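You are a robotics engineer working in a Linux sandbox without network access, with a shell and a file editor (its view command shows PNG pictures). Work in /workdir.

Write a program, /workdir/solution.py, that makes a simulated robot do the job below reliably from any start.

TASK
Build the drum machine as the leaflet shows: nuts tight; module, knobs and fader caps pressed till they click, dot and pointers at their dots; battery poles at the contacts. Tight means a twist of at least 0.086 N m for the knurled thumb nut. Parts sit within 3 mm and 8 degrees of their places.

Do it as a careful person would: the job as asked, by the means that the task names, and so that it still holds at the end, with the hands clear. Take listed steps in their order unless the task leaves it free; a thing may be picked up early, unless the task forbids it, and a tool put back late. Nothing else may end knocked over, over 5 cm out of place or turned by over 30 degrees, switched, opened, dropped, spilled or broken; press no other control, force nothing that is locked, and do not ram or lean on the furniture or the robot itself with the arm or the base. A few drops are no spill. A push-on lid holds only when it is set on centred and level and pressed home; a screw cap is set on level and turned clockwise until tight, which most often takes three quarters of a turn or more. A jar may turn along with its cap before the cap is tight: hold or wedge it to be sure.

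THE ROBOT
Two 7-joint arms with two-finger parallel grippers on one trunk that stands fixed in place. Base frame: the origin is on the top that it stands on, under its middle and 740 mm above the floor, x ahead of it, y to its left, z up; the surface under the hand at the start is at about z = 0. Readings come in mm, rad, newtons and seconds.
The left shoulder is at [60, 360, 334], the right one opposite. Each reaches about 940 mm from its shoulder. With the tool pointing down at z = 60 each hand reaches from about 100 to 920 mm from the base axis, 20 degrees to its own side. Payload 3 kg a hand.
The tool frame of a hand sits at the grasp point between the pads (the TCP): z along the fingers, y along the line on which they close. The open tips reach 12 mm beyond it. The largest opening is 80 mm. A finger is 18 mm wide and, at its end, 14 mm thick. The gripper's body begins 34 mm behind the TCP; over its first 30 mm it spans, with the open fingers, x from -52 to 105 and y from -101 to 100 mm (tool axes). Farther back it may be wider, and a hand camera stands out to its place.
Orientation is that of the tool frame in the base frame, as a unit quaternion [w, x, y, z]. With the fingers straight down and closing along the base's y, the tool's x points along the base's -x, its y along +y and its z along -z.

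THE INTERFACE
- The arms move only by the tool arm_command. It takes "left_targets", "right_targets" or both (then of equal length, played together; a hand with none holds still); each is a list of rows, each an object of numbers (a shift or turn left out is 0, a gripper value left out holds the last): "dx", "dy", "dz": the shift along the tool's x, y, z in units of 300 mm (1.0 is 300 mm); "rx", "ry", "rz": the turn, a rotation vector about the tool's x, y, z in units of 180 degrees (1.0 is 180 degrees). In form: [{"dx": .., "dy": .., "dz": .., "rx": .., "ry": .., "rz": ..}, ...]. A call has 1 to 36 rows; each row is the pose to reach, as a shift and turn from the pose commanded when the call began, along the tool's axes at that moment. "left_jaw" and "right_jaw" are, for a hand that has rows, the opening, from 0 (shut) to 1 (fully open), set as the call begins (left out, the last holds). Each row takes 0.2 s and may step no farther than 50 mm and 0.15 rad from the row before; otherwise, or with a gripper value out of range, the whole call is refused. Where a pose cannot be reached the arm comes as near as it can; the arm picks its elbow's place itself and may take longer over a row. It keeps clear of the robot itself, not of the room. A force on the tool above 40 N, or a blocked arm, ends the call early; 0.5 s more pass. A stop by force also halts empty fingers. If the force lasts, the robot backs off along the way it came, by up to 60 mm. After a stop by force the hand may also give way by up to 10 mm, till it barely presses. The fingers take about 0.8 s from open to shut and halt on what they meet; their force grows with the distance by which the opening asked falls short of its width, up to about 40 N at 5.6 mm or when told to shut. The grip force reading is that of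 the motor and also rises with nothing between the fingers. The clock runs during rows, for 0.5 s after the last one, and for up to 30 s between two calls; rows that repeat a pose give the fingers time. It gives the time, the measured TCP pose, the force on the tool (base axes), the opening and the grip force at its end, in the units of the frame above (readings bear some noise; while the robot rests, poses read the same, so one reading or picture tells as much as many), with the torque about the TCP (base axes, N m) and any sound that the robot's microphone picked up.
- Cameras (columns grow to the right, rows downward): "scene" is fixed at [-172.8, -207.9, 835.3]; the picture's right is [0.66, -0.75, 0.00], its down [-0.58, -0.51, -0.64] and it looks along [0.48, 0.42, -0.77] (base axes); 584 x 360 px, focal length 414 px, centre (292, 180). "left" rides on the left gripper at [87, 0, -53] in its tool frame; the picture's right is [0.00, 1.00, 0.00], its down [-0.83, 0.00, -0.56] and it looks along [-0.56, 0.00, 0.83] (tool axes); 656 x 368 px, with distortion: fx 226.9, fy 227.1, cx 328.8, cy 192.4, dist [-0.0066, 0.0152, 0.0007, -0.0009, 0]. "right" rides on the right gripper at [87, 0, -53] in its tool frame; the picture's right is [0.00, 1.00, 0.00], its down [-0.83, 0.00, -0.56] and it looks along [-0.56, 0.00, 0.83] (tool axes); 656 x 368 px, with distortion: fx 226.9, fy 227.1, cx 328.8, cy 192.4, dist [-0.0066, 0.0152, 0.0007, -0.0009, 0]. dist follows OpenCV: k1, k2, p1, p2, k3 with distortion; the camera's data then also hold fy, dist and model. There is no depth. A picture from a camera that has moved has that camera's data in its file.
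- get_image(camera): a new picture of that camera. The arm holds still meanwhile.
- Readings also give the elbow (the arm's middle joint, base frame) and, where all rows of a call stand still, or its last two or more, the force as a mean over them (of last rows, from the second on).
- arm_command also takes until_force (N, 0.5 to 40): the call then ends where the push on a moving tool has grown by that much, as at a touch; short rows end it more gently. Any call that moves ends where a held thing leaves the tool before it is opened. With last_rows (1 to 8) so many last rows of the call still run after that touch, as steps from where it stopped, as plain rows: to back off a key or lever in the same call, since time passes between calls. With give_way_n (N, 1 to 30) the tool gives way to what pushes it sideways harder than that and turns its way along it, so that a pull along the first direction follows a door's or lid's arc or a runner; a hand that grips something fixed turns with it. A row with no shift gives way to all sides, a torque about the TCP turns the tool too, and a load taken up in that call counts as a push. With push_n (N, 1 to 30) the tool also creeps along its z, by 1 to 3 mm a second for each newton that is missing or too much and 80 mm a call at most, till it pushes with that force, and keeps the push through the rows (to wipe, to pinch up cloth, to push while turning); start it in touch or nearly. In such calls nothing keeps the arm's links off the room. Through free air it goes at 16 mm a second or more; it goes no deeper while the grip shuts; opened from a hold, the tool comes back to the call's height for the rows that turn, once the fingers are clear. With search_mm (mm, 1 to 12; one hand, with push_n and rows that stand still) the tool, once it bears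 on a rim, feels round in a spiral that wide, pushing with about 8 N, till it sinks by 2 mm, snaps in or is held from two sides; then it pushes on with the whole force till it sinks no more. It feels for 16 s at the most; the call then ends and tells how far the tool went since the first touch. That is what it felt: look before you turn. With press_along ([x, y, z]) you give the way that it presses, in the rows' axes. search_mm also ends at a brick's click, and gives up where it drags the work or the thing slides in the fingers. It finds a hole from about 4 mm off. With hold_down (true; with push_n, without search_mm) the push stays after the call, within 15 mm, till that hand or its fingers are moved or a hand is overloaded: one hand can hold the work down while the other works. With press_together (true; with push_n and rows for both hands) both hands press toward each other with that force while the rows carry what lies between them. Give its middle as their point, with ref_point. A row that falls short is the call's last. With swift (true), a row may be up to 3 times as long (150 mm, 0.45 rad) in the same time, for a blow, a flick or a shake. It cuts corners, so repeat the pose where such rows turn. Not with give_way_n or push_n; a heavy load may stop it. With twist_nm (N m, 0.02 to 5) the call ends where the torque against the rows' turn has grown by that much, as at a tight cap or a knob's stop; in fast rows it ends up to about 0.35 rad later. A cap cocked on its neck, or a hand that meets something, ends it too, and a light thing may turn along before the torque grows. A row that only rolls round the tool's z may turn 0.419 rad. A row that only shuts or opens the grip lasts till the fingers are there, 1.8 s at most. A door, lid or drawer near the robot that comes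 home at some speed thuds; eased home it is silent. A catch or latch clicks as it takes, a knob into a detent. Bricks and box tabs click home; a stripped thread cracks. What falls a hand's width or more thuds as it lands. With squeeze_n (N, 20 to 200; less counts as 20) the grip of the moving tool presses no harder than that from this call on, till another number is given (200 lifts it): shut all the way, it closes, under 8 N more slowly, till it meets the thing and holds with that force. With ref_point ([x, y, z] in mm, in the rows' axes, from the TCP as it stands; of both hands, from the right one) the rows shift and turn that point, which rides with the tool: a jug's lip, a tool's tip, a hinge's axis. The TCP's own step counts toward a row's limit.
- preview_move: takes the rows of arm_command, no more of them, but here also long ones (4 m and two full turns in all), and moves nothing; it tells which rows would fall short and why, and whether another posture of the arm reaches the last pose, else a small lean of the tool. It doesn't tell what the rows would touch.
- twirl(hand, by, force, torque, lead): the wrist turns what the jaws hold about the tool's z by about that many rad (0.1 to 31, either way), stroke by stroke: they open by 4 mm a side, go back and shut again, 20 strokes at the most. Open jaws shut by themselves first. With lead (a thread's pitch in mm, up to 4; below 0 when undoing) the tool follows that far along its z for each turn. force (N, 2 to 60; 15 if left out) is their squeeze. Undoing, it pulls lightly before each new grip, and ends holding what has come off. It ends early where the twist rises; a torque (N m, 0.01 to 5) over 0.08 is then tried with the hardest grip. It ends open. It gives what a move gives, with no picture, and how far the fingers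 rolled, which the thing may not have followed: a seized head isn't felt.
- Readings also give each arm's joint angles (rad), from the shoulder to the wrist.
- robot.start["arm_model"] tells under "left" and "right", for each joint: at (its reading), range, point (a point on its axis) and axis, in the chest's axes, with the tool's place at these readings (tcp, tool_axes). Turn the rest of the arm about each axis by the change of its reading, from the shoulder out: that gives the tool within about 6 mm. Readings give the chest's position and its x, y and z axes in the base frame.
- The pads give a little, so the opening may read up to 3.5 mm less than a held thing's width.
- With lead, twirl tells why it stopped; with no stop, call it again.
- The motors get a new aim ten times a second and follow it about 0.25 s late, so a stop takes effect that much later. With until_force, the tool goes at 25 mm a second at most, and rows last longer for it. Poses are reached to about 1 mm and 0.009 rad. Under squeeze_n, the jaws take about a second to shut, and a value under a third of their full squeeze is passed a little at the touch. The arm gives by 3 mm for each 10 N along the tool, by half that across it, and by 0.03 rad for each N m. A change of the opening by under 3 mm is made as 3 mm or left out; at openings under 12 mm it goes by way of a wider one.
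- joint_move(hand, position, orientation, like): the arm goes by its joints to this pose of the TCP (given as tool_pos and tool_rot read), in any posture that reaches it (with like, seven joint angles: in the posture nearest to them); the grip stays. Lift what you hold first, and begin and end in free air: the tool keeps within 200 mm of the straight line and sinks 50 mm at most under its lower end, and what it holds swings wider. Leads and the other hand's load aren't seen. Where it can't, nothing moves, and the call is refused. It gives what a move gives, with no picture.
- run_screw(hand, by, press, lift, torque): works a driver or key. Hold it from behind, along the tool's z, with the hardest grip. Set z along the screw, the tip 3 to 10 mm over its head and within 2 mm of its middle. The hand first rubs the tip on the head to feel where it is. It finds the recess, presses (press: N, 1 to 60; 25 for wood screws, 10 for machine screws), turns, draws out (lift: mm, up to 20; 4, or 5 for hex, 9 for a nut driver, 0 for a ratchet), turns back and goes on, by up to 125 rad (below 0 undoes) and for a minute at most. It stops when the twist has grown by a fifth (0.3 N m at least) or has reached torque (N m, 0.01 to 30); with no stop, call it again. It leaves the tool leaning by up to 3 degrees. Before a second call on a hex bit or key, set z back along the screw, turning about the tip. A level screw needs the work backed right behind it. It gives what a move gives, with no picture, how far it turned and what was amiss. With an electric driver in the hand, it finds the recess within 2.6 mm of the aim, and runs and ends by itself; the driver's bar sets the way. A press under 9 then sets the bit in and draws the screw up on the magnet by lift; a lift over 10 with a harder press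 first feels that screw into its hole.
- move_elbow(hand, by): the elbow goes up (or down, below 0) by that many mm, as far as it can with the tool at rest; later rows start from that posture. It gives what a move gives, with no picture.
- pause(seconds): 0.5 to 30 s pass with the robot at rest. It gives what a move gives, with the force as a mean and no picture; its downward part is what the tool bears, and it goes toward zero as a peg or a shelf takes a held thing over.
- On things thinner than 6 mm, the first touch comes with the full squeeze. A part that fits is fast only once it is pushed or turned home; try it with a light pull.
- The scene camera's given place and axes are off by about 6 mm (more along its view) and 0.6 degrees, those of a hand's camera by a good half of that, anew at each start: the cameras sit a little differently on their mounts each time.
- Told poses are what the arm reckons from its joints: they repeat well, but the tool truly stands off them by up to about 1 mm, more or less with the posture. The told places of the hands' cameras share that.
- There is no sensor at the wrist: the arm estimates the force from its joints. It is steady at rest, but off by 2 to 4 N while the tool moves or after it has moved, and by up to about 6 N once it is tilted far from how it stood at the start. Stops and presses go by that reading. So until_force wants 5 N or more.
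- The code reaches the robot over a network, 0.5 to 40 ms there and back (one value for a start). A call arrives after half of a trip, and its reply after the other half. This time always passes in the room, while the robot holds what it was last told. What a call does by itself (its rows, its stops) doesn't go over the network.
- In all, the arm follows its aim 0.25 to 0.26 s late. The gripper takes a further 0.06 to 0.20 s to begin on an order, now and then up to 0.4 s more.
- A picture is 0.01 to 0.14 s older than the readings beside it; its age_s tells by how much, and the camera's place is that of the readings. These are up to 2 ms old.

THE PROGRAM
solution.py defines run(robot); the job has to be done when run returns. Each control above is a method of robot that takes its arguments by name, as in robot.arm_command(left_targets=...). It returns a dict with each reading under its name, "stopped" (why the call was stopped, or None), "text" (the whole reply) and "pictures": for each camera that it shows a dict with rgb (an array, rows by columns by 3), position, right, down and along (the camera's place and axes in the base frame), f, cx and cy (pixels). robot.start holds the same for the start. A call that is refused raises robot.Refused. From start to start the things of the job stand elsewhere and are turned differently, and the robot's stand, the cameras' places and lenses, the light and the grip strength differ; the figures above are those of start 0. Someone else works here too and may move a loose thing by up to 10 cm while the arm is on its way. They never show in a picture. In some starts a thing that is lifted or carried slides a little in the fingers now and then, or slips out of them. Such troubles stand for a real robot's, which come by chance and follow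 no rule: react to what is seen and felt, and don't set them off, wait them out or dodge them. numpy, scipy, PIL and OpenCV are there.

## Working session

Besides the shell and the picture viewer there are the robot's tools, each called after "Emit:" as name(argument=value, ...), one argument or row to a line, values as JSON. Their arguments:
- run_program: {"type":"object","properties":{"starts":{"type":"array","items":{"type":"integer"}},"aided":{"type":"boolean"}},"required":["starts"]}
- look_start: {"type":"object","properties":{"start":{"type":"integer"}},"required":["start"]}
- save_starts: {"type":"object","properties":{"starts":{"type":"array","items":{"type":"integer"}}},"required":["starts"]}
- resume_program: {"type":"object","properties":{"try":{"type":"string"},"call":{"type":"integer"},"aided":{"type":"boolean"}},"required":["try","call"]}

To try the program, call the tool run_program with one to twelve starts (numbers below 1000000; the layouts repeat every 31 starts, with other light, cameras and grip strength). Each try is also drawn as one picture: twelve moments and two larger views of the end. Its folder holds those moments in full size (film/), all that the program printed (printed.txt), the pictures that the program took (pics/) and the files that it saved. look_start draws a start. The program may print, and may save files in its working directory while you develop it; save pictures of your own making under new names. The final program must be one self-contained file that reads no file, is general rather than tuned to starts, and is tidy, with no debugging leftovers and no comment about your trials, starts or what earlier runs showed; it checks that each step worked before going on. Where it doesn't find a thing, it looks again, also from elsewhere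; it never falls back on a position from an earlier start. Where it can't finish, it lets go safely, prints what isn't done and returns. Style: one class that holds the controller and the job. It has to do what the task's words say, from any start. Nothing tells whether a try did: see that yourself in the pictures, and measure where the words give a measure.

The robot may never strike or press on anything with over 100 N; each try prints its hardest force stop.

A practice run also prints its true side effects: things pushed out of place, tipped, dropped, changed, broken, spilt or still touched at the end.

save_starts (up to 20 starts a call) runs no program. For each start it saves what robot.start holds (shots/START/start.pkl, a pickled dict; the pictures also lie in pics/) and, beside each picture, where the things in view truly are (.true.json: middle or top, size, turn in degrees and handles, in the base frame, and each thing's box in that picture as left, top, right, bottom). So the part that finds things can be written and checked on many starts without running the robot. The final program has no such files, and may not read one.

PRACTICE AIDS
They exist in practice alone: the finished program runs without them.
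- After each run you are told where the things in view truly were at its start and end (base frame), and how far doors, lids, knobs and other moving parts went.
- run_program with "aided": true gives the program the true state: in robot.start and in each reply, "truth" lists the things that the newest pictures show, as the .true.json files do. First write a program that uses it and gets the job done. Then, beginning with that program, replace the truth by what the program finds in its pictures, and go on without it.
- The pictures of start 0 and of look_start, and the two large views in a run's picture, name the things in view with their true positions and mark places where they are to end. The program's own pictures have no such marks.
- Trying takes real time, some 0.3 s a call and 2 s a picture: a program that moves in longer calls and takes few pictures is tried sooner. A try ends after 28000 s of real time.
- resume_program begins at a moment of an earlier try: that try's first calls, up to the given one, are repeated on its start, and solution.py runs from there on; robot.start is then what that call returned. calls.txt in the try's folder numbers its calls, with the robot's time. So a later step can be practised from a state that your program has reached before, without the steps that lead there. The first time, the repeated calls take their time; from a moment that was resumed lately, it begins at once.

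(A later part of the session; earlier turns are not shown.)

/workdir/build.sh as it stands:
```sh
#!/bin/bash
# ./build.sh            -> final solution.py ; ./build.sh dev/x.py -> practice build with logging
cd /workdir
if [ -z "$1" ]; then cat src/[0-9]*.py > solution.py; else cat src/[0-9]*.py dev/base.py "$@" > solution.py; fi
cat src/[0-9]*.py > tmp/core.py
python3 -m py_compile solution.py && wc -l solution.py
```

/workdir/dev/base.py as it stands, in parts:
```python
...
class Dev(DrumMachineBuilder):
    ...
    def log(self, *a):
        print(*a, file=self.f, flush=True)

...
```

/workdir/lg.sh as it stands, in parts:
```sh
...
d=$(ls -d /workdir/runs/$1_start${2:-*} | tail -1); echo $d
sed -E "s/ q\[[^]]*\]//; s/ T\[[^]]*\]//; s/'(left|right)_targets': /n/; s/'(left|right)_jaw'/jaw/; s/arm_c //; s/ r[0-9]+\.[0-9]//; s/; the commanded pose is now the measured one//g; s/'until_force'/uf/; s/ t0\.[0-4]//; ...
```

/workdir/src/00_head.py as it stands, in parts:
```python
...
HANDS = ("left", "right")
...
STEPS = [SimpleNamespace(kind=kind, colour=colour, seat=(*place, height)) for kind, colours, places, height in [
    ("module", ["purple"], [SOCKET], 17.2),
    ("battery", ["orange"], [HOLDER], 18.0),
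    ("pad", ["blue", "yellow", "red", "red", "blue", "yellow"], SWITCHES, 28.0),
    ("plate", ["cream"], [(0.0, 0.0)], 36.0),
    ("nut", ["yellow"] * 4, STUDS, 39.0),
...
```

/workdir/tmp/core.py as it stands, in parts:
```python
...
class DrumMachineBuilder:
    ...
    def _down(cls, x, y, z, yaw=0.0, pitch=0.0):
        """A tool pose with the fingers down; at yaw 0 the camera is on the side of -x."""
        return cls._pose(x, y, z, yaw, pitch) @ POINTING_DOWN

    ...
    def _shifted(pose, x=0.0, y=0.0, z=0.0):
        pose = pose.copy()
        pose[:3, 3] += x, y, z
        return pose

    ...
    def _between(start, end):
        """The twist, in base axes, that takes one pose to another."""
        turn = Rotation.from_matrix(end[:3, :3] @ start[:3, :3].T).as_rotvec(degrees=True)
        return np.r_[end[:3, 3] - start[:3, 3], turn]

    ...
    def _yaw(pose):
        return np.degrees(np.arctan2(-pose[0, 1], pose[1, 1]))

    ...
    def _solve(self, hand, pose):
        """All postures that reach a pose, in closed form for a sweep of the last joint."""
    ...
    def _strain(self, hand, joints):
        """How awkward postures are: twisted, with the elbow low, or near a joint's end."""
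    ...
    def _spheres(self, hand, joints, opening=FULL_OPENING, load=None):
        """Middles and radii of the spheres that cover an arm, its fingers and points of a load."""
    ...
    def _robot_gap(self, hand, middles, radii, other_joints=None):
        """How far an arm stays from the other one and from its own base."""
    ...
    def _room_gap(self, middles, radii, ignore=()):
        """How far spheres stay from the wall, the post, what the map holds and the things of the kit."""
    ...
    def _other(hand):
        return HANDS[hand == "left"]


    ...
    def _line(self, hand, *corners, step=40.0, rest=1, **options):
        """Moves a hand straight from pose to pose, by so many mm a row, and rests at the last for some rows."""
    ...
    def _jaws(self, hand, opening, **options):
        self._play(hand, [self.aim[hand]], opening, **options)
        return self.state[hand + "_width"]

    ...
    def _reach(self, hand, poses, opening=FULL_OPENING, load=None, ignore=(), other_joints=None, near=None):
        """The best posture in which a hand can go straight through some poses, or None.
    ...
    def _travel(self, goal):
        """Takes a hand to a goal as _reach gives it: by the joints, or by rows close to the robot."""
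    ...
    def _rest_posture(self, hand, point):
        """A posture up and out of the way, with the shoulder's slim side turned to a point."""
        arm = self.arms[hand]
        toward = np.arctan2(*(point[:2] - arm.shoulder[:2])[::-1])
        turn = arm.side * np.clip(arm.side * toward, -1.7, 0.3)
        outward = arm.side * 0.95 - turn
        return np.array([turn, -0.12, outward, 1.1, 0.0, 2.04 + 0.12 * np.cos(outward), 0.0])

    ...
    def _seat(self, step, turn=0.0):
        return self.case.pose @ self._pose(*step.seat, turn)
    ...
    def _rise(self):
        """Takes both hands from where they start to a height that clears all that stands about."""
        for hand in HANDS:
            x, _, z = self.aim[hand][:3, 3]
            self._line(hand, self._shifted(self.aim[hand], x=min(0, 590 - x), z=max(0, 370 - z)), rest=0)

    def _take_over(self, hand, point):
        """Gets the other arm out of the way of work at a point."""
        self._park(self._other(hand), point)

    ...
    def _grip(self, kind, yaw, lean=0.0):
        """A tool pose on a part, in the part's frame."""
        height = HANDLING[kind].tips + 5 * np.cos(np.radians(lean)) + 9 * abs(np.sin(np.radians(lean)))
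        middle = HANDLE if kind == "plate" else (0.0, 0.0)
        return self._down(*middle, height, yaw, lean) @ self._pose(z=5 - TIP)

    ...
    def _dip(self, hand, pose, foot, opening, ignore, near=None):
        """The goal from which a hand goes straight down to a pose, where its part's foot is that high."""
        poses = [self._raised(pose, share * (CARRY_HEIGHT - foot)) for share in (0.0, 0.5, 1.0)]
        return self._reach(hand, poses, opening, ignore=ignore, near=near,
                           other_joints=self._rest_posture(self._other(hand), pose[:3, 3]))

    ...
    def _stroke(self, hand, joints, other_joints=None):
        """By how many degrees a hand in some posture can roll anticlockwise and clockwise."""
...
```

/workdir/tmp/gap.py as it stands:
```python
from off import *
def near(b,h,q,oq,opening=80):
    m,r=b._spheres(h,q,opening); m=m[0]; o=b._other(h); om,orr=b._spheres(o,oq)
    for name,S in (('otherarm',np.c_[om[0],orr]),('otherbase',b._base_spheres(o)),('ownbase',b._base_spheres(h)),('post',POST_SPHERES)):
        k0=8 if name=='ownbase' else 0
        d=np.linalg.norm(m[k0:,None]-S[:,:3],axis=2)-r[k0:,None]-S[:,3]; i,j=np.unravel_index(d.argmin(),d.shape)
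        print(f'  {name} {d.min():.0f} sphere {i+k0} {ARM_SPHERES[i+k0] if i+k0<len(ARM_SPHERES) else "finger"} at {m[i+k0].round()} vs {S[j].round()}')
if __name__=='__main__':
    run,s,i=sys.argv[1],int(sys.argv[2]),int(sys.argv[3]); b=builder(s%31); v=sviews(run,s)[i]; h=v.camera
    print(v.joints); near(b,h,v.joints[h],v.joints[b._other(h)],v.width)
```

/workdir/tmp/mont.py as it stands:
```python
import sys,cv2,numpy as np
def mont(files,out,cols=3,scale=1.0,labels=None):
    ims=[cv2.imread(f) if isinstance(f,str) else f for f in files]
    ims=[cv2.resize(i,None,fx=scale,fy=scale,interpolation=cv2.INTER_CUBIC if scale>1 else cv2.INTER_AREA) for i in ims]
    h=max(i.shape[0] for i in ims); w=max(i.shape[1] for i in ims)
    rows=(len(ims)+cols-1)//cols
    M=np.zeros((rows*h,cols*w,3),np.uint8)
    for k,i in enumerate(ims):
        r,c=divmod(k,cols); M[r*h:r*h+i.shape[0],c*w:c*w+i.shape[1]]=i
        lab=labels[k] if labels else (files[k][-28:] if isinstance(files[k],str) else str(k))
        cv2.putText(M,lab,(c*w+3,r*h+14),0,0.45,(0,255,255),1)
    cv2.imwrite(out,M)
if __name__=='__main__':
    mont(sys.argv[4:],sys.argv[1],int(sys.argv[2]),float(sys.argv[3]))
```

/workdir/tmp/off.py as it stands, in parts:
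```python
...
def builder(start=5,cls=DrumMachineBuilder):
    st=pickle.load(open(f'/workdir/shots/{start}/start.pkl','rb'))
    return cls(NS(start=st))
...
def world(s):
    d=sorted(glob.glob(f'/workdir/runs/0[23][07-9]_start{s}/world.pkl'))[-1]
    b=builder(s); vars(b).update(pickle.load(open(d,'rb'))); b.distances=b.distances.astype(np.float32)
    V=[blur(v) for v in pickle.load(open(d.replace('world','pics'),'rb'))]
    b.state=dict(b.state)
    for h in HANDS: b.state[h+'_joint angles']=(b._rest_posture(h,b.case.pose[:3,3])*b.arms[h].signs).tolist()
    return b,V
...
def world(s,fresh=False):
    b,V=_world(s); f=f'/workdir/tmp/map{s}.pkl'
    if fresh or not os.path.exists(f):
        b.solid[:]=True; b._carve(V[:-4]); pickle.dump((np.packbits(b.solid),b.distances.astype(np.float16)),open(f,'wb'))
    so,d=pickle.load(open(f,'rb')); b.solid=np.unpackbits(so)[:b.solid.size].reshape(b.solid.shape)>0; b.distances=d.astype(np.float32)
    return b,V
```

View /workdir/runs/030_start3/film.png

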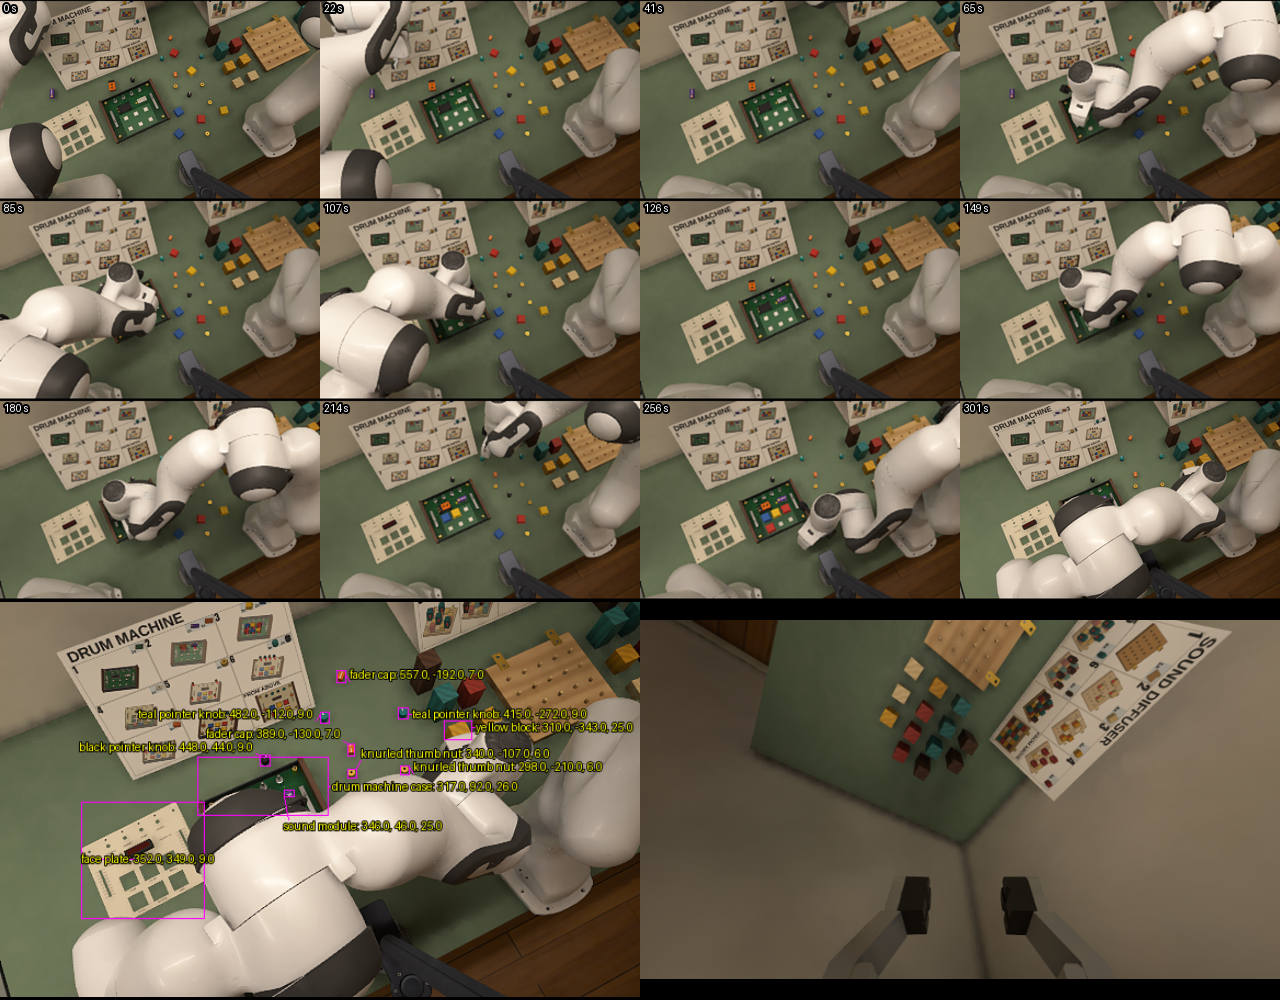

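```bash
cd /workdir/tmp && cat > t25.py <<'EOF'
from off import *
from gap import near
for s in (2,):
    b,V=world(s); step=STEPS[9]; print(b._seat(step)[:3,3], step.seat)
    for h in HANDS:
        oq=b._rest_posture(b._other(h),b._seat(step)[:3,3])
        for yaw in range(0,360,30):
            pose=b._seat(step)@b._grip('nut',yaw); out=f'{h} {yaw} (abs {b._yaw(pose):.0f})'
            for z in (0,36):
                q=b._solve(h,b._shifted(pose,z=z)); q=q[(np.abs(q[:,2])<1.8)&(q[:,1]>-.9)]
                if not len(q): out+=' | none'; continue
                m,r=b._spheres(h,q,26); g=b._robot_gap(h,m,r,oq); rg=b._room_gap(m,r,[b.case]); st=b._strain(h,q); i=np.argmax(np.minimum(np.minimum(g,35),rg+20)-2*st)
                out+=f' | n{len(q)} rob {g[i]:.0f} room {rg[i]:.0f} st {st[i]:.1f} {q[i].round(1)}'
            print(out)
            d=b._dip(h,pose,39,26,[b.case])
            if d: print('     dip',d.cost,d.joints,b._stroke(h,d.joints,oq))
EOF
python3 t25.py; python3 -c "
from off import *
b=builder(2); print(b.arms['left'].limits,b.arms['right'].limits)"
```

```text
[394.79 377.45  39.  ] (-92.0, 75.0, 39.0)
left 0 (abs -90) | n166 rob 133 room 72 st 0.0 [ 0.1  0.1  0.   2.9 -0.   0.1  1.6] | n213 rob 128 room 88 st 0.0 [ 0.1 -0.  -0.   2.9 -0.   0.2  1.6]
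     dip 0.006130544170290043 [ 0.06 -0.02 -0.    2.92 -0.    0.23  1.62] (np.int64(175), np.int64(80))
left 30 (abs -60) | n178 rob 133 room 81 st 0.0 [ 0.   0.1  0.   2.9 -0.   0.1  1.1] | n219 rob 127 room 97 st 0.0 [ 0.1 -0.  -0.1  2.9 -0.   0.2  1.1]
     dip 0.018197678053980516 [ 0.13 -0.02 -0.08  2.92 -0.01  0.23  1.1 ] (np.int64(145), np.int64(110))
left 60 (abs -30) | n183 rob 132 room 89 st 0.0 [ 0.   0.1  0.   2.9 -0.   0.1  0.6] | n223 rob 127 room 106 st 0.1 [ 0.2 -0.  -0.2  2.9 -0.   0.2  0.6]
     dip 0.030172560437858865 [ 0.21 -0.02 -0.16  2.92 -0.01  0.24  0.58] (np.int64(115), np.int64(140))
left 90 (abs -0) | n164 rob 133 room 82 st 0.0 [ 0.1  0.1 -0.   2.9  0.   0.1  0. ] | n211 rob 123 room 100 st 0.1 [-0.1 -0.   0.2  2.9  0.   0.2  0. ]
     dip 0.03746477467109295 [-0.14 -0.02  0.19  2.92  0.01  0.24  0.04] (np.int64(85), np.int64(170))
left 120 (abs 30) | n184 rob 133 room 71 st 0.0 [ 0.1  0.1 -0.   2.9  0.   0.1 -0.5] | n233 rob 127 room 98 st 0.1 [-0.1 -0.   0.1  2.9  0.   0.2 -0.5]
     dip 0.02373616752922146 [-0.06 -0.02  0.12  2.92  0.01  0.23 -0.48] (np.int64(55), np.int64(200))
left 150 (abs 60) | n191 rob 133 room 77 st 0.0 [ 0.1  0.1 -0.   2.9  0.   0.1 -1. ] | n230 rob 128 room 97 st 0.0 [ 0.  -0.   0.   2.9  0.   0.2 -1. ]
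     dip 0.011700733342991912 [ 0.01 -0.02  0.04  2.92  0.    0.23 -1.  ] (np.int64(25), np.int64(230))
left 180 (abs 90) | n165 rob 133 room 72 st 0.0 [ 0.   0.1  0.   2.9 -0.   0.1 -1.5] | n193 rob 128 room 88 st 0.0 [ 0.1 -0.  -0.   2.9 -0.   0.2 -1.5]
     dip 0.01147664760173809 [ 0.09 -0.02 -0.04  2.92 -0.    0.23 -1.52] (np.int64(0), np.int64(260))
left 210 (abs 120) | n164 rob 115 room 81 st 0.2 [-0.2  0.2  0.2  2.9 -0.3  0.1 -1.8] | n182 rob 74 room 97 st 0.6 [ 1.4 -0.1 -1.4  2.9 -0.3  0.2 -1.8]
     dip 1.0478035424982182 [-0.25 -0.02  0.31  2.92  0.02  0.24 -2.06] (np.int64(0), np.int64(0))
left 240 (abs 150) | n165 rob 140 room 80 st 0.3 [ 0.5  0.2 -0.3  2.9  0.4  0.1  3.4] | n190 rob 84 room 96 st 0.7 [-1.4 -0.1  1.5  2.9  0.4  0.3  3.4]
     dip 1.0012962656374857 [ 1.74  0.29 -1.46  2.86  0.88  0.38  3.1 ] (np.int64(260), np.int64(0))
left 270 (abs 180) | n162 rob 132 room 71 st 0.0 [ 0.   0.1  0.   2.9 -0.   0.1  3.2] | n185 rob 127 room 87 st 0.1 [ 0.2 -0.  -0.2  2.9 -0.   0.2  3.2]
     dip 0.037949149652684575 [ 0.25 -0.02 -0.2   2.92 -0.01  0.24  3.2 ] (np.int64(0), np.int64(0))
left 300 (abs -150) | n192 rob 133 room 71 st 0.0 [ 0.1  0.1 -0.   2.9  0.   0.1  2.7] | n232 rob 125 room 96 st 0.1 [-0.1 -0.   0.2  2.9  0.   0.2  2.7]
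     dip 0.029025389743423252 [-0.1  -0.02  0.15  2.92  0.01  0.24  2.66] (np.int64(235), np.int64(20))
left 330 (abs -120) | n188 rob 133 room 77 st 0.0 [ 0.1  0.1 -0.   2.9  0.   0.1  2.1] | n231 rob 128 room 97 st 0.0 [-0.  -0.   0.1  2.9  0.   0.2  2.1]
     dip 0.01703786830531719 [-0.02 -0.02  0.07  2.92  0.    0.23  2.14] (np.int64(205), np.int64(50))
right 0 (abs -90) | none | none
right 30 (abs -60) | none | none
right 60 (abs -30) | none | none
right 90 (abs -0) | none | none
right 120 (abs 30) | none | none
right 150 (abs 60) | none | none
right 180 (abs 90) | none | none
right 210 (abs 120) | none | none
right 240 (abs 150) | none | none
right 270 (abs 180) | none | none
right 300 (abs -150) | none | none
right 330 (abs -120) | none | none
[[-2.86  2.86]
 [-1.73  1.73]
 [-2.86  2.86]
 [ 0.1   3.04]
 [-2.86  2.86]
 [-0.58  3.12]
 [-2.08  3.65]] [[-2.86  2.86]
 [-1.73  1.73]
 [-2.86  2.86]
 [ 0.1   3.04]
 [-2.86  2.86]
 [-0.58  3.12]
 [-3.65  2.08]]
```

```bash
cd /workdir/tmp && sed -i 's/STEPS\[9\]/STEPS[12]/; s/(np.abs(q\[:,2\])<1.8)&(q\[:,1\]>-.9)/slice(None)/' t25.py && python3 t25.py | sed 's/np.int64//g; s/  */ /g' | cut -c1-190
```

```text
[244.79 377.45 39. ] (-92.0, -75.0, 39.0)
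left 0 (abs -90) | n122 rob 4 room 107 st 1.4 [-0.2 0.2 0.6 2.9 2.4 -0.1 -0.4] | n172 rob 5 room 141 st 1.8 [ 1.9 -0.2 -1.5 2.9 2.5 -0.3 -0.6]
left 30 (abs -60) | n158 rob 13 room 109 st 1.4 [ 0.4 0.2 -0.6 2.9 -2.4 -0.1 3.2] | n204 rob 16 room 135 st 1.8 [ 1.9 -0.2 -1.5 2.9 2.5 -0.3 -1.1]
left 60 (abs -30) | n167 rob 23 room 89 st 1.4 [ 0.4 0.2 -0.6 2.9 -2.4 -0.1 2.7] | n222 rob 25 room 133 st 3.1 [ 1.3 0.1 -1.3 2.9 -2.8 -0.3 3.3]
left 90 (abs -0) | n142 rob -5 room 97 st 1.4 [ 0.4 0.2 -0.6 2.9 -2.4 -0.1 2.2] | n174 rob -2 room 133 st 1.8 [-1.7 -0.2 1.5 2.9 -2.5 -0.3 2.3]
left 120 (abs 30) | n141 rob 9 room 104 st 1.4 [ 0.4 0.2 -0.6 2.9 -2.4 -0.1 1.7] | n174 rob 12 room 138 st 1.8 [-1.7 -0.2 1.5 2.9 -2.5 -0.3 1.8]
left 150 (abs 60) | n160 rob 23 room 98 st 1.4 [-0.2 0.2 0.6 2.9 2.4 -0.1 3.2] | n222 rob 25 room 146 st 3.0 [ 1.3 0.1 -1.3 2.9 -2.8 -0.3 1.7]
left 180 (abs 90) | n171 rob 4 room 105 st 1.4 [-0.2 0.2 0.6 2.9 2.4 -0.1 2.7] | n226 rob 5 room 141 st 1.8 [ 1.9 -0.2 -1.5 2.9 2.5 -0.3 2.6]
left 210 (abs 120) | n170 rob 13 room 109 st 1.4 [ 0.4 0.2 -0.6 2.9 -2.4 -0.1 0.1] | n226 rob 16 room 135 st 1.8 [-1.7 -0.2 1.5 2.9 -2.5 -0.3 0.2]
left 240 (abs 150) | n169 rob 45 room 89 st 1.4 [ 0.4 0.2 -0.6 2.9 -2.4 -0.1 -0.4] | n228 rob 29 room 133 st 4.3 [-1. 0.1 1.2 2.9 2.9 -0.3 1. ]
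left 270 (abs 180) | n168 rob 53 room 97 st 1.4 [ 0.4 0.2 -0.6 2.9 -2.4 -0.1 -1. ] | n228 rob 28 room 133 st 4.2 [-1. 0.1 1.2 2.9 2.9 -0.3 0.5]
left 300 (abs -150) | n169 rob 56 room 104 st 1.4 [-0.2 0.2 0.6 2.9 2.4 -0.1 0.6] | n228 rob 29 room 138 st 4.2 [ 1.2 0.1 -1.2 2.9 -2.9 -0.3 -0.8]
left 330 (abs -120) | n119 rob 23 room 116 st 1.4 [-0.2 0.2 0.6 2.9 2.4 -0.1 0.1] | n190 rob 25 room 146 st 3.0 [ 1.3 0.1 -1.3 2.9 -2.8 -0.3 -1.4]
right 0 (abs -90) | n61 rob 4 room 91 st 0.0 [ 1.3 1. -0. 1.2 0. 0.9 -3.4] | n61 rob 5 room 141 st 0.8 [ 1.1 1. 0.4 1.2 -0.4 1. -3.2]
right 30 (abs -60) | n32 rob 13 room 109 st 3.7 [ 0.9 1.2 0.8 1.1 -0.8 1.1 -3.6] | n40 rob 16 room 135 st 3.8 [ 0.9 1.2 0.8 1.1 -0.8 1.1 -3.6]
right 60 (abs -30) | n57 rob 22 room 89 st 3.0 [ 1. 1.1 0.4 1.1 -0.5 1. 2.1] | n55 rob 10 room 133 st 3.5 [ 1. 1.1 0.5 1.2 -0.5 1. 2.1]
right 90 (abs -0) | n75 rob -5 room 93 st 0.0 [ 1.3 1. 0. 1.2 -0. 0.9 1.3] | n76 rob -2 room 126 st 0.3 [ 1.2 1. 0.2 1.2 -0.2 1. 1.4]
right 120 (abs 30) | n74 rob 9 room 104 st 0.1 [ 1.3 1. 0.1 1.2 -0.1 0.9 0.9] | n76 rob 12 room 138 st 1.4 [ 1. 1.1 0.6 1.2 -0.6 1.1 1.1]
right 150 (abs 60) | n75 rob 23 room 98 st 1.0 [ 1. 1.1 0.5 1.1 -0.5 1. 0.5] | n80 rob 25 room 146 st 3.2 [ 0.8 1.2 1. 1.1 -1. 1.2 0.7]
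right 180 (abs 90) | n77 rob 4 room 90 st 0.0 [ 1.3 1. -0. 1.2 0. 0.9 -0.2] | n79 rob 5 room 141 st 0.8 [ 1.1 1. 0.4 1.2 -0.4 1. -0.1]
right 210 (abs 120) | n77 rob 13 room 109 st 0.3 [ 1.2 1.1 0.2 1.2 -0.2 0.9 -0.7] | n81 rob 16 room 135 st 1.8 [ 0.9 1.1 0.7 1.2 -0.7 1.1 -0.5]
right 240 (abs 150) | n77 rob 36 room 89 st 2.7 [ 0.8 1.2 0.8 1.1 -0.9 1.1 -0.9] | n79 rob 35 room 133 st 5.2 [ 0.7 1.5 1.4 1.1 -1.5 1.5 -0.8]
 dip 4.160032466733759 [ 0.82 1.19 0.86 1.14 -0.87 1.16 -0.95] ((0), (0))
right 270 (abs 180) | n74 rob 34 room 97 st 2.4 [ 0.9 1.2 0.8 1.1 -0.8 1.1 -1.5] | n76 rob 33 room 133 st 4.5 [ 0.7 1.4 1.2 1.1 -1.3 1.4 -1.4]
 dip 4.1966829232360725 [ 0.82 1.2 0.87 1.14 -0.89 1.17 -1.47] ((0), (0))
right 300 (abs -150) | n75 rob 35 room 104 st 2.4 [ 0.9 1.2 0.8 1.1 -0.8 1.1 -2. ] | n76 rob 33 room 138 st 4.6 [ 0.7 1.4 1.3 1.1 -1.3 1.4 -1.9]
right 330 (abs -120) | n77 rob 23 room 116 st 1.1 [ 1. 1.1 0.5 1.1 -0.5 1. -2.6] | n79 rob 24 room 146 st 2.9 [ 0.8 1.2 0.9 1.1 -0.9 1.2 -2.5]
```

```bash
cd /workdir && cat dev/e17.py; grep PREVIEW runs/029*/log.txt | head -8 | cut -c1-260
```

```text
class E(X):
    def probe(self, h, start, step, n=26):
        qs = self._solve(h, start)
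        g = self._reach(h, [self._shifted(start, z=60)], 42)
        if not g: self.log('no reach', self.show(start)); return
        try: self._travel(g)
        except self.Trouble as e: self.log('no way', e); return
        poses = [self._shifted(start, *(np.array(step) * k)) for k in range(n)]
        a = self.aim[h]; rows = []
        for p in poses:
            tw = self._between(a, p).reshape(2, 3) @ a[:3, :3] / [[300.], [180.]]
            rows.append(dict(zip(("dx", "dy", "dz", "rx", "ry", "rz"), tw.ravel().tolist())))
        r = self.robot.preview_move(**{h + '_targets': rows})
        gaps = []; q = g.joints
        for p in poses:
            o = self._solve(h, p)
            if not len(o): gaps.append(None); continue
            q = o[np.abs(o - q).sum(1).argmin()]
            gaps.append(round(self._robot_gap(h, *self._spheres(h, q[None], 42))[0]))
        self.log('PROBE', h, self.show(start), step, '\n   gaps', dict(enumerate(gaps, 1)), '\n   ', r['text'][-330:])

    def main(self):
        self._rise(); self.solid[:] = False; self.distances[:] = 999
        self._take_over('left', np.array([150., -250.]))
        self._jaws('left', 42)
        h = 'left'
        self.probe(h, self._down(200, 0, 25, 180), (-5, 0, 0))
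        self.probe(h, self._down(250, 0, 25, 90), (-5, 0, 0))
        self.probe(h, self._down(190, -10, 27, 180, -25), (-5, 0, 0))
        self.probe(h, self._down(200, -10, 27, 0, 50), (-5, 0, 0))
        self.probe(h, self._down(230, -230, 25, 225), (-3, -3, 0))
        self.probe(h, self._down(260, -200, 25, 135), (-3, -3, 0))
        self.probe(h, self._down(230, -230, 27, 45, 50), (-3, -3, 0))


JOB = E
```

```bash
cd /workdir && cat runs/029*/log.txt | grep -A2 PROBE | tail -9 | cut -c1-400; cat > dev/e18.py <<'EOF'
import re


class E(X):
    def pv(self, h, poses):
        a = self.aim[h]; rows = []
        for p in poses:
            tw = self._between(a, p).reshape(2, 3) @ a[:3, :3] / [[300.], [180.]]
            rows.append(dict(zip(("dx", "dy", "dz", "rx", "ry", "rz"), tw.ravel().tolist())))
        r = self.robot.preview_move(**{h + '_targets': rows})
        m = re.search(r'row (\d+): ([^;)]*)', r['text'])
        return (int(m.group(1)), m.group(2)) if m else (None, r['text'][-60:])

    def main(self):
        self._rise(); self.solid[:] = False; self.distances[:] = 999
        self._take_over('left', np.array([150., -250.]))
        h = 'left'; data = []
        self._jaws(h, 42)
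        for az in (70,):
            u = np.array([np.cos(np.radians(az)), np.sin(np.radians(az))])
            for yaw in range(-250, 40, 22):
                g = self._reach(h, [self._down(*(np.array([60, -360]) + 270 * u), 130, yaw)], 42)
                if not g: continue
                try: self._travel(g)
                except self.Trouble as e: self.log('no way', e); continue
                for z in (23, 60, 100):
                    rs = np.arange(240, 100, -4.)
                    k, why = self.pv(h, [self._down(*(np.array([60, -360]) + r * u), z, yaw) for r in rs])
                    self.log('PROBE', az, yaw, z, k and rs[k - 1], why); data.append((az, yaw, z, k and rs[k - 1], why, g.joints))
        pickle.dump(data, open('probe.pkl', 'wb'))
        p = np.array([245., 377.])
        for h, q0 in (('left', [0.4, 0.2, -0.6, 2.9, -2.4, -0.1, -1.]), ('right', [1.3, 1., 0, 1.2, 0, .9, -1.7])):
            self._take_over(h, p)
            pose = self._down(*p, 72, 180); qs = self._solve(h, pose); q = qs[np.abs(qs - q0).sum(1).argmin()]
            try:
                self._travel(self._reach(h, [self._down(330, 300, 150, 180)], 42) if h == 'right' else SimpleNamespace(hand=h, pose=self._down(310, 377, 110, 180), joints=min(self._solve(h, self._down(310, 377, 110, 180)), key=lambda j: np.abs(j - q0).sum())))
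            except self.Trouble as e: self.log('no way', e)
            self._line(h, self._down(300, 377, 80, 180), self._down(*p, 80, 180), self._down(*p, 56, 180), opening=26)
            for sgn in (1, -1):
                self.log('ROLL', h, sgn, self.pv(h, [self._down(*p, 56, 180 + sgn * 5 * k) for k in range(1, 36)]))
            self.log('UP', h, self.pv(h, [self._down(*p, 56 + 4 * k, 180) for k in range(1, 20)]))
            for yaw in (215, 145, 180): self._line(h, self._down(*p, 56, yaw))
            self._line(h, self._down(*p, 80, 180), self._down(310, 377, 90, 180))


JOB = E
EOF
./build.sh dev/xlib.py dev/e18.py
```

```text
    left hand would fall short: row 15, 16, 17, 18, 19, 20, 21, 22, 23, 24, 25, 26 (row 15: the arm would meet the robot's body; short by 4.0 mm and 0.0 rad; no clear posture reaches the last pose from here)
--
PROBE left [ 260. -200.   25.] y135.0 t0.0 (-3, -3, 0) 
   gaps {1: 87, 2: 83, 3: 78, 4: 74, 5: 70, 6: 66, 7: 62, 8: 57, 9: 53, 10: 49, 11: 45, 12: 41, 13: 37, 14: 33, 15: 28, 16: 24, 17: 20, 18: 16, 19: 12, 20: 8, 21: 4, 22: 0, 23: -4, 24: -8, 25: -12, 26: -16} 
    left hand would fall short: row 14, 15, 16, 17, 18, 19, 20, 21, 22, 23, 24, 25, 26 (row 14: the arm would meet the robot's body; short by 5.0 mm and 0.0 rad; no clear posture reaches the last pose from here)
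--
PROBE left [ 230. -230.   27.] y45.0 t50.0 (-3, -3, 0) 
   gaps {1: 123, 2: 119, 3: 115, 4: 111, 5: 107, 6: 103, 7: 98, 8: 94, 9: 90, 10: 86, 11: 82, 12: 78, 13: 74, 14: 69, 15: 65, 16: 61, 17: 57, 18: 53, 19: 49, 20: 45, 21: 41, 22: 37, 23: 33, 24: 29, 25: 24, 26: 20} 
    left hand would fall short: row 22, 23, 24, 25, 26 (row 22: the arm would meet the robot's body; short by 4.0 mm and 0.0 rad; no clear posture reaches the last pose from here)
1767 solution.py
```

Emit:
run_program(
  starts=[2],
  aided=true,
)

```text
start 2: the program ran to its end; ended at 49 s after 72 calls; force stops 0; side effects: none; picture: runs/031_start2/film.png
truly, at the start (base frame, mm): drum machine case middle [320.0, 285.0, 26.0], turned -90.0 degrees; square battery middle [466.0, 277.0, 9.0], turned -26.0 degrees; red drum pad middle [480.0, -2.0, 9.0], turned -119.0 degrees; blue drum pad middle [133.0, 79.0, 9.0], turned 62.0 degrees; yellow drum pad middle [109.0, 195.0, 9.0], turned -173.0 degrees; blue drum pad middle [333.0, 44.0, 9.0], turned 121.0 degrees; yellow drum pad middle [198.0, 127.0, 9.0], turned 163.0 degrees; red drum pad middle [488.0, 209.0, 9.0], turned 108.0 degrees; face plate middle [171.0, 625.0, 9.0], turned 91.0 degrees; sound module middle [438.0, 534.0, 8.0], turned -94.0 degrees; knurled thumb nut middle [186.0, 197.0, 6.0], turned -57.0 degrees; knurled thumb nut middle [596.0, 23.0, 6.0], turned -39.0 degrees; knurled thumb nut middle [504.0, 126.0, 6.0], turned 87.0 degrees; knurled thumb nut middle [188.0, 239.0, 6.0], turned -163.0 degrees; black pointer knob middle [395.0, 124.0, 9.0], turned -80.0 degrees; teal pointer knob middle [360.0, -9.0, 9.0], turned 43.0 degrees
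truly, at the end (base frame, mm): drum machine case middle [320.0, 285.0, 26.0], turned -90.0 degrees; square battery middle [466.0, 277.0, 9.0], turned -26.0 degrees; red drum pad middle [480.0, -2.0, 9.0], turned -119.0 degrees; blue drum pad middle [133.0, 79.0, 9.0], turned 62.0 degrees; yellow drum pad middle [109.0, 195.0, 9.0], turned -173.0 degrees; blue drum pad middle [333.0, 44.0, 9.0], turned 121.0 degrees; yellow drum pad middle [198.0, 127.0, 9.0], turned 163.0 degrees; red drum pad middle [488.0, 209.0, 9.0], turned 108.0 degrees; face plate middle [171.0, 625.0, 9.0], turned 91.0 degrees; sound module middle [438.0, 534.0, 8.0], turned -94.0 degrees; knurled thumb nut middle [186.0, 197.0, 6.0], turned -57.0 degrees; knurled thumb nut middle [596.0, 23.0, 6.0], turned -39.0 degrees; knurled thumb nut middle [504.0, 126.0, 6.0], turned 87.0 degrees; knurled thumb nut middle [188.0, 239.0, 6.0], turned -163.0 degrees; black pointer knob middle [395.0, 124.0, 9.0], turned -80.0 degrees; teal pointer knob middle [360.0, -9.0, 9.0], turned 43.0 degrees
036, in _take_over
    self._park(self._other(hand), point)
    ~~~~~~~~~~^^^^^^^^^^^^^^^^^^^^^^^^^^
  File "solution.py", line 590, in _park
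    self._travel(SimpleNamespace(hand=hand, joints=joints, pose=self._chain(hand, joints).tool[0]))
    ~~~~~~~~~~~~^^^^^^^^^^^^^^^^^^^^^^^^^^^^^^^^^^^^^^^^^^^^^^^^^^^^^^^^^^^^^^^^^^^^^^^^^^^^^^^^^^^
  File "solution.py", line 550, in _travel
    route = self._route(hand, goal.joints)
  File "solution.py", line 545, in _route
    raise self.Trouble(f"the {hand} hand has no clear way")
<run_path>.DrumMachineBuilder.Trouble: the left hand has no clear way
```

```bash
cd /workdir && grep PROBE runs/031*/log.txt | awk '{k=$3; a[k]=a[k]" z"$4":"$5" "$NF; if(!(k in o)){o[k]=1; ord[n++]=k}} END{for(i=0;i<n;i++) print ord[i], a[ord[i]]}' | cut -c1-200;  tac runs/031*/log.txt | sed '/PROBE/q' | tac | sed -E "s/ T\[[^]]*\]//; s/ +/ /g; s/'(left|right)_targets': /n/" | cut -c1-260
```

```text
-250  z23:172.0 body z60:172.0 body z100:168.0 body
-228  z23:188.0 body z60:188.0 body z100:188.0 body
-206  z23:200.0 body z60:200.0 body z100:200.0 body
-184  z23:200.0 body z60:200.0 body z100:200.0 body
-162  z23:180.0 body z60:180.0 body z100:176.0 body
-140  z23:152.0 body z60:152.0 body z100:152.0 body
-118  z23:152.0 body z60:152.0 body z100:152.0 body
-96  z23:152.0 body z60:152.0 body z100:152.0 body
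-74  z23:152.0 body z60:152.0 body z100:152.0 body
-52  z23:184.0 body z60:184.0 body z100:184.0 body
-30  z23:200.0 body z60:200.0 body z100:200.0 body
-8  z23:200.0 body z60:200.0 body z100:200.0 body
14  z23:184.0 body z60:184.0 body z100:184.0 body
36  z23:180.0 body z60:180.0 body z100:172.0 body
PROBE 70 36 100 172.0 the arm would meet the robot's body
 #21 joint l {} -> [417.3 62.8 156.5] y90.6 t0.3 F[-0.7, -0.8, 0.8] w42.0 g0.0 q[-2.08 0.33 1.34 2.49 -0.56 0.65 -1.88] t34 r1.2 
 #22 joint l {} -> [309.5 376.8 109.9] y-179.9 t0.2 F[-0.5, -0.9, -2.7] w42.0 g0.0 q[ 0.83 0.14 -0.84 2.66 -2.88 -0.4 -0.26] t39 r3.3 
 #23 arm_c l {n5, 'left_jaw': 26.0} -> [244.6 376.4 56. ] y-179.9 t0.3 F[0.5, -0.6, -0.3] w26.0 g0.1 q[ 0.37 0.16 -0.52 2.88 -2.53 -0.14 -0.75] t41 r1.6 
ROLL left 1 (14, "the arm would meet the robot's body")
ROLL left -1 (11, "the arm would meet the robot's body")
UP left (10, "the arm would meet the robot's body")
 #24 arm_c l {n6} -> [245.1 376.8 56.1] y-145.1 t0.3 F[-0.1, -0.5, 0.8] w26.0 g0.1 q[ 0.24 0.17 -0.32 2.85 -2.74 -0.14 -1.08] t43 r1.0 
 #25 arm_c l {n11} -> [245.2 377.2 56.3] y144.9 t0.3 F[-1.1, 0.2, 1.0] w26.0 g0.0 q[ 0.48 0.15 -0.72 2.94 -2.29 -0.13 -0.47] t46 r1.5 
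 #26 arm_c l {n6} -> [245.3 377.1 56.1] y-179.9 t0.3 F[-0.6, 1.8, -0.9] w26.0 g0.1 q[ 0.34 0.16 -0.51 2.89 -2.5 -0.13 -0.81] t47 r1.5 
 #27 arm_c l {n4} -> [310.1 376.6 90.3] y-180.0 t0.1 F[0.1, 1.7, 0.4] w26.0 g0.1 q[ 0.75 0.21 -0.82 2.67 -2.68 -0.36 -0.5 ] t49 r0.9 
Traceback (most recent call last):
 File "solution.py", line 1617, in run
 job.main()
 ~~~~~~~~^^
 File "solution.py", line 1754, in main
 self._take_over(h, p)
 ~~~~~~~~~~~~~~~^^^^^^
 File "solution.py", line 1036, in _take_over
 self._park(self._other(hand), point)
 ~~~~~~~~~~^^^^^^^^^^^^^^^^^^^^^^^^^^
 File "solution.py", line 590, in _park
 self._travel(SimpleNamespace(hand=hand, joints=joints, pose=self._chain(hand, joints).tool[0]))
 ~~~~~~~~~~~~^^^^^^^^^^^^^^^^^^^^^^^^^^^^^^^^^^^^^^^^^^^^^^^^^^^^^^^^^^^^^^^^^^^^^^^^^^^^^^^^^^^
 File "solution.py", line 550, in _travel
 route = self._route(hand, goal.joints)
 File "solution.py", line 545, in _route
 raise self.Trouble(f"the {hand} hand has no clear way")
<run_path>.DrumMachineBuilder.Trouble: the left hand has no clear way

real time 70 cpu 2 calls 27
```

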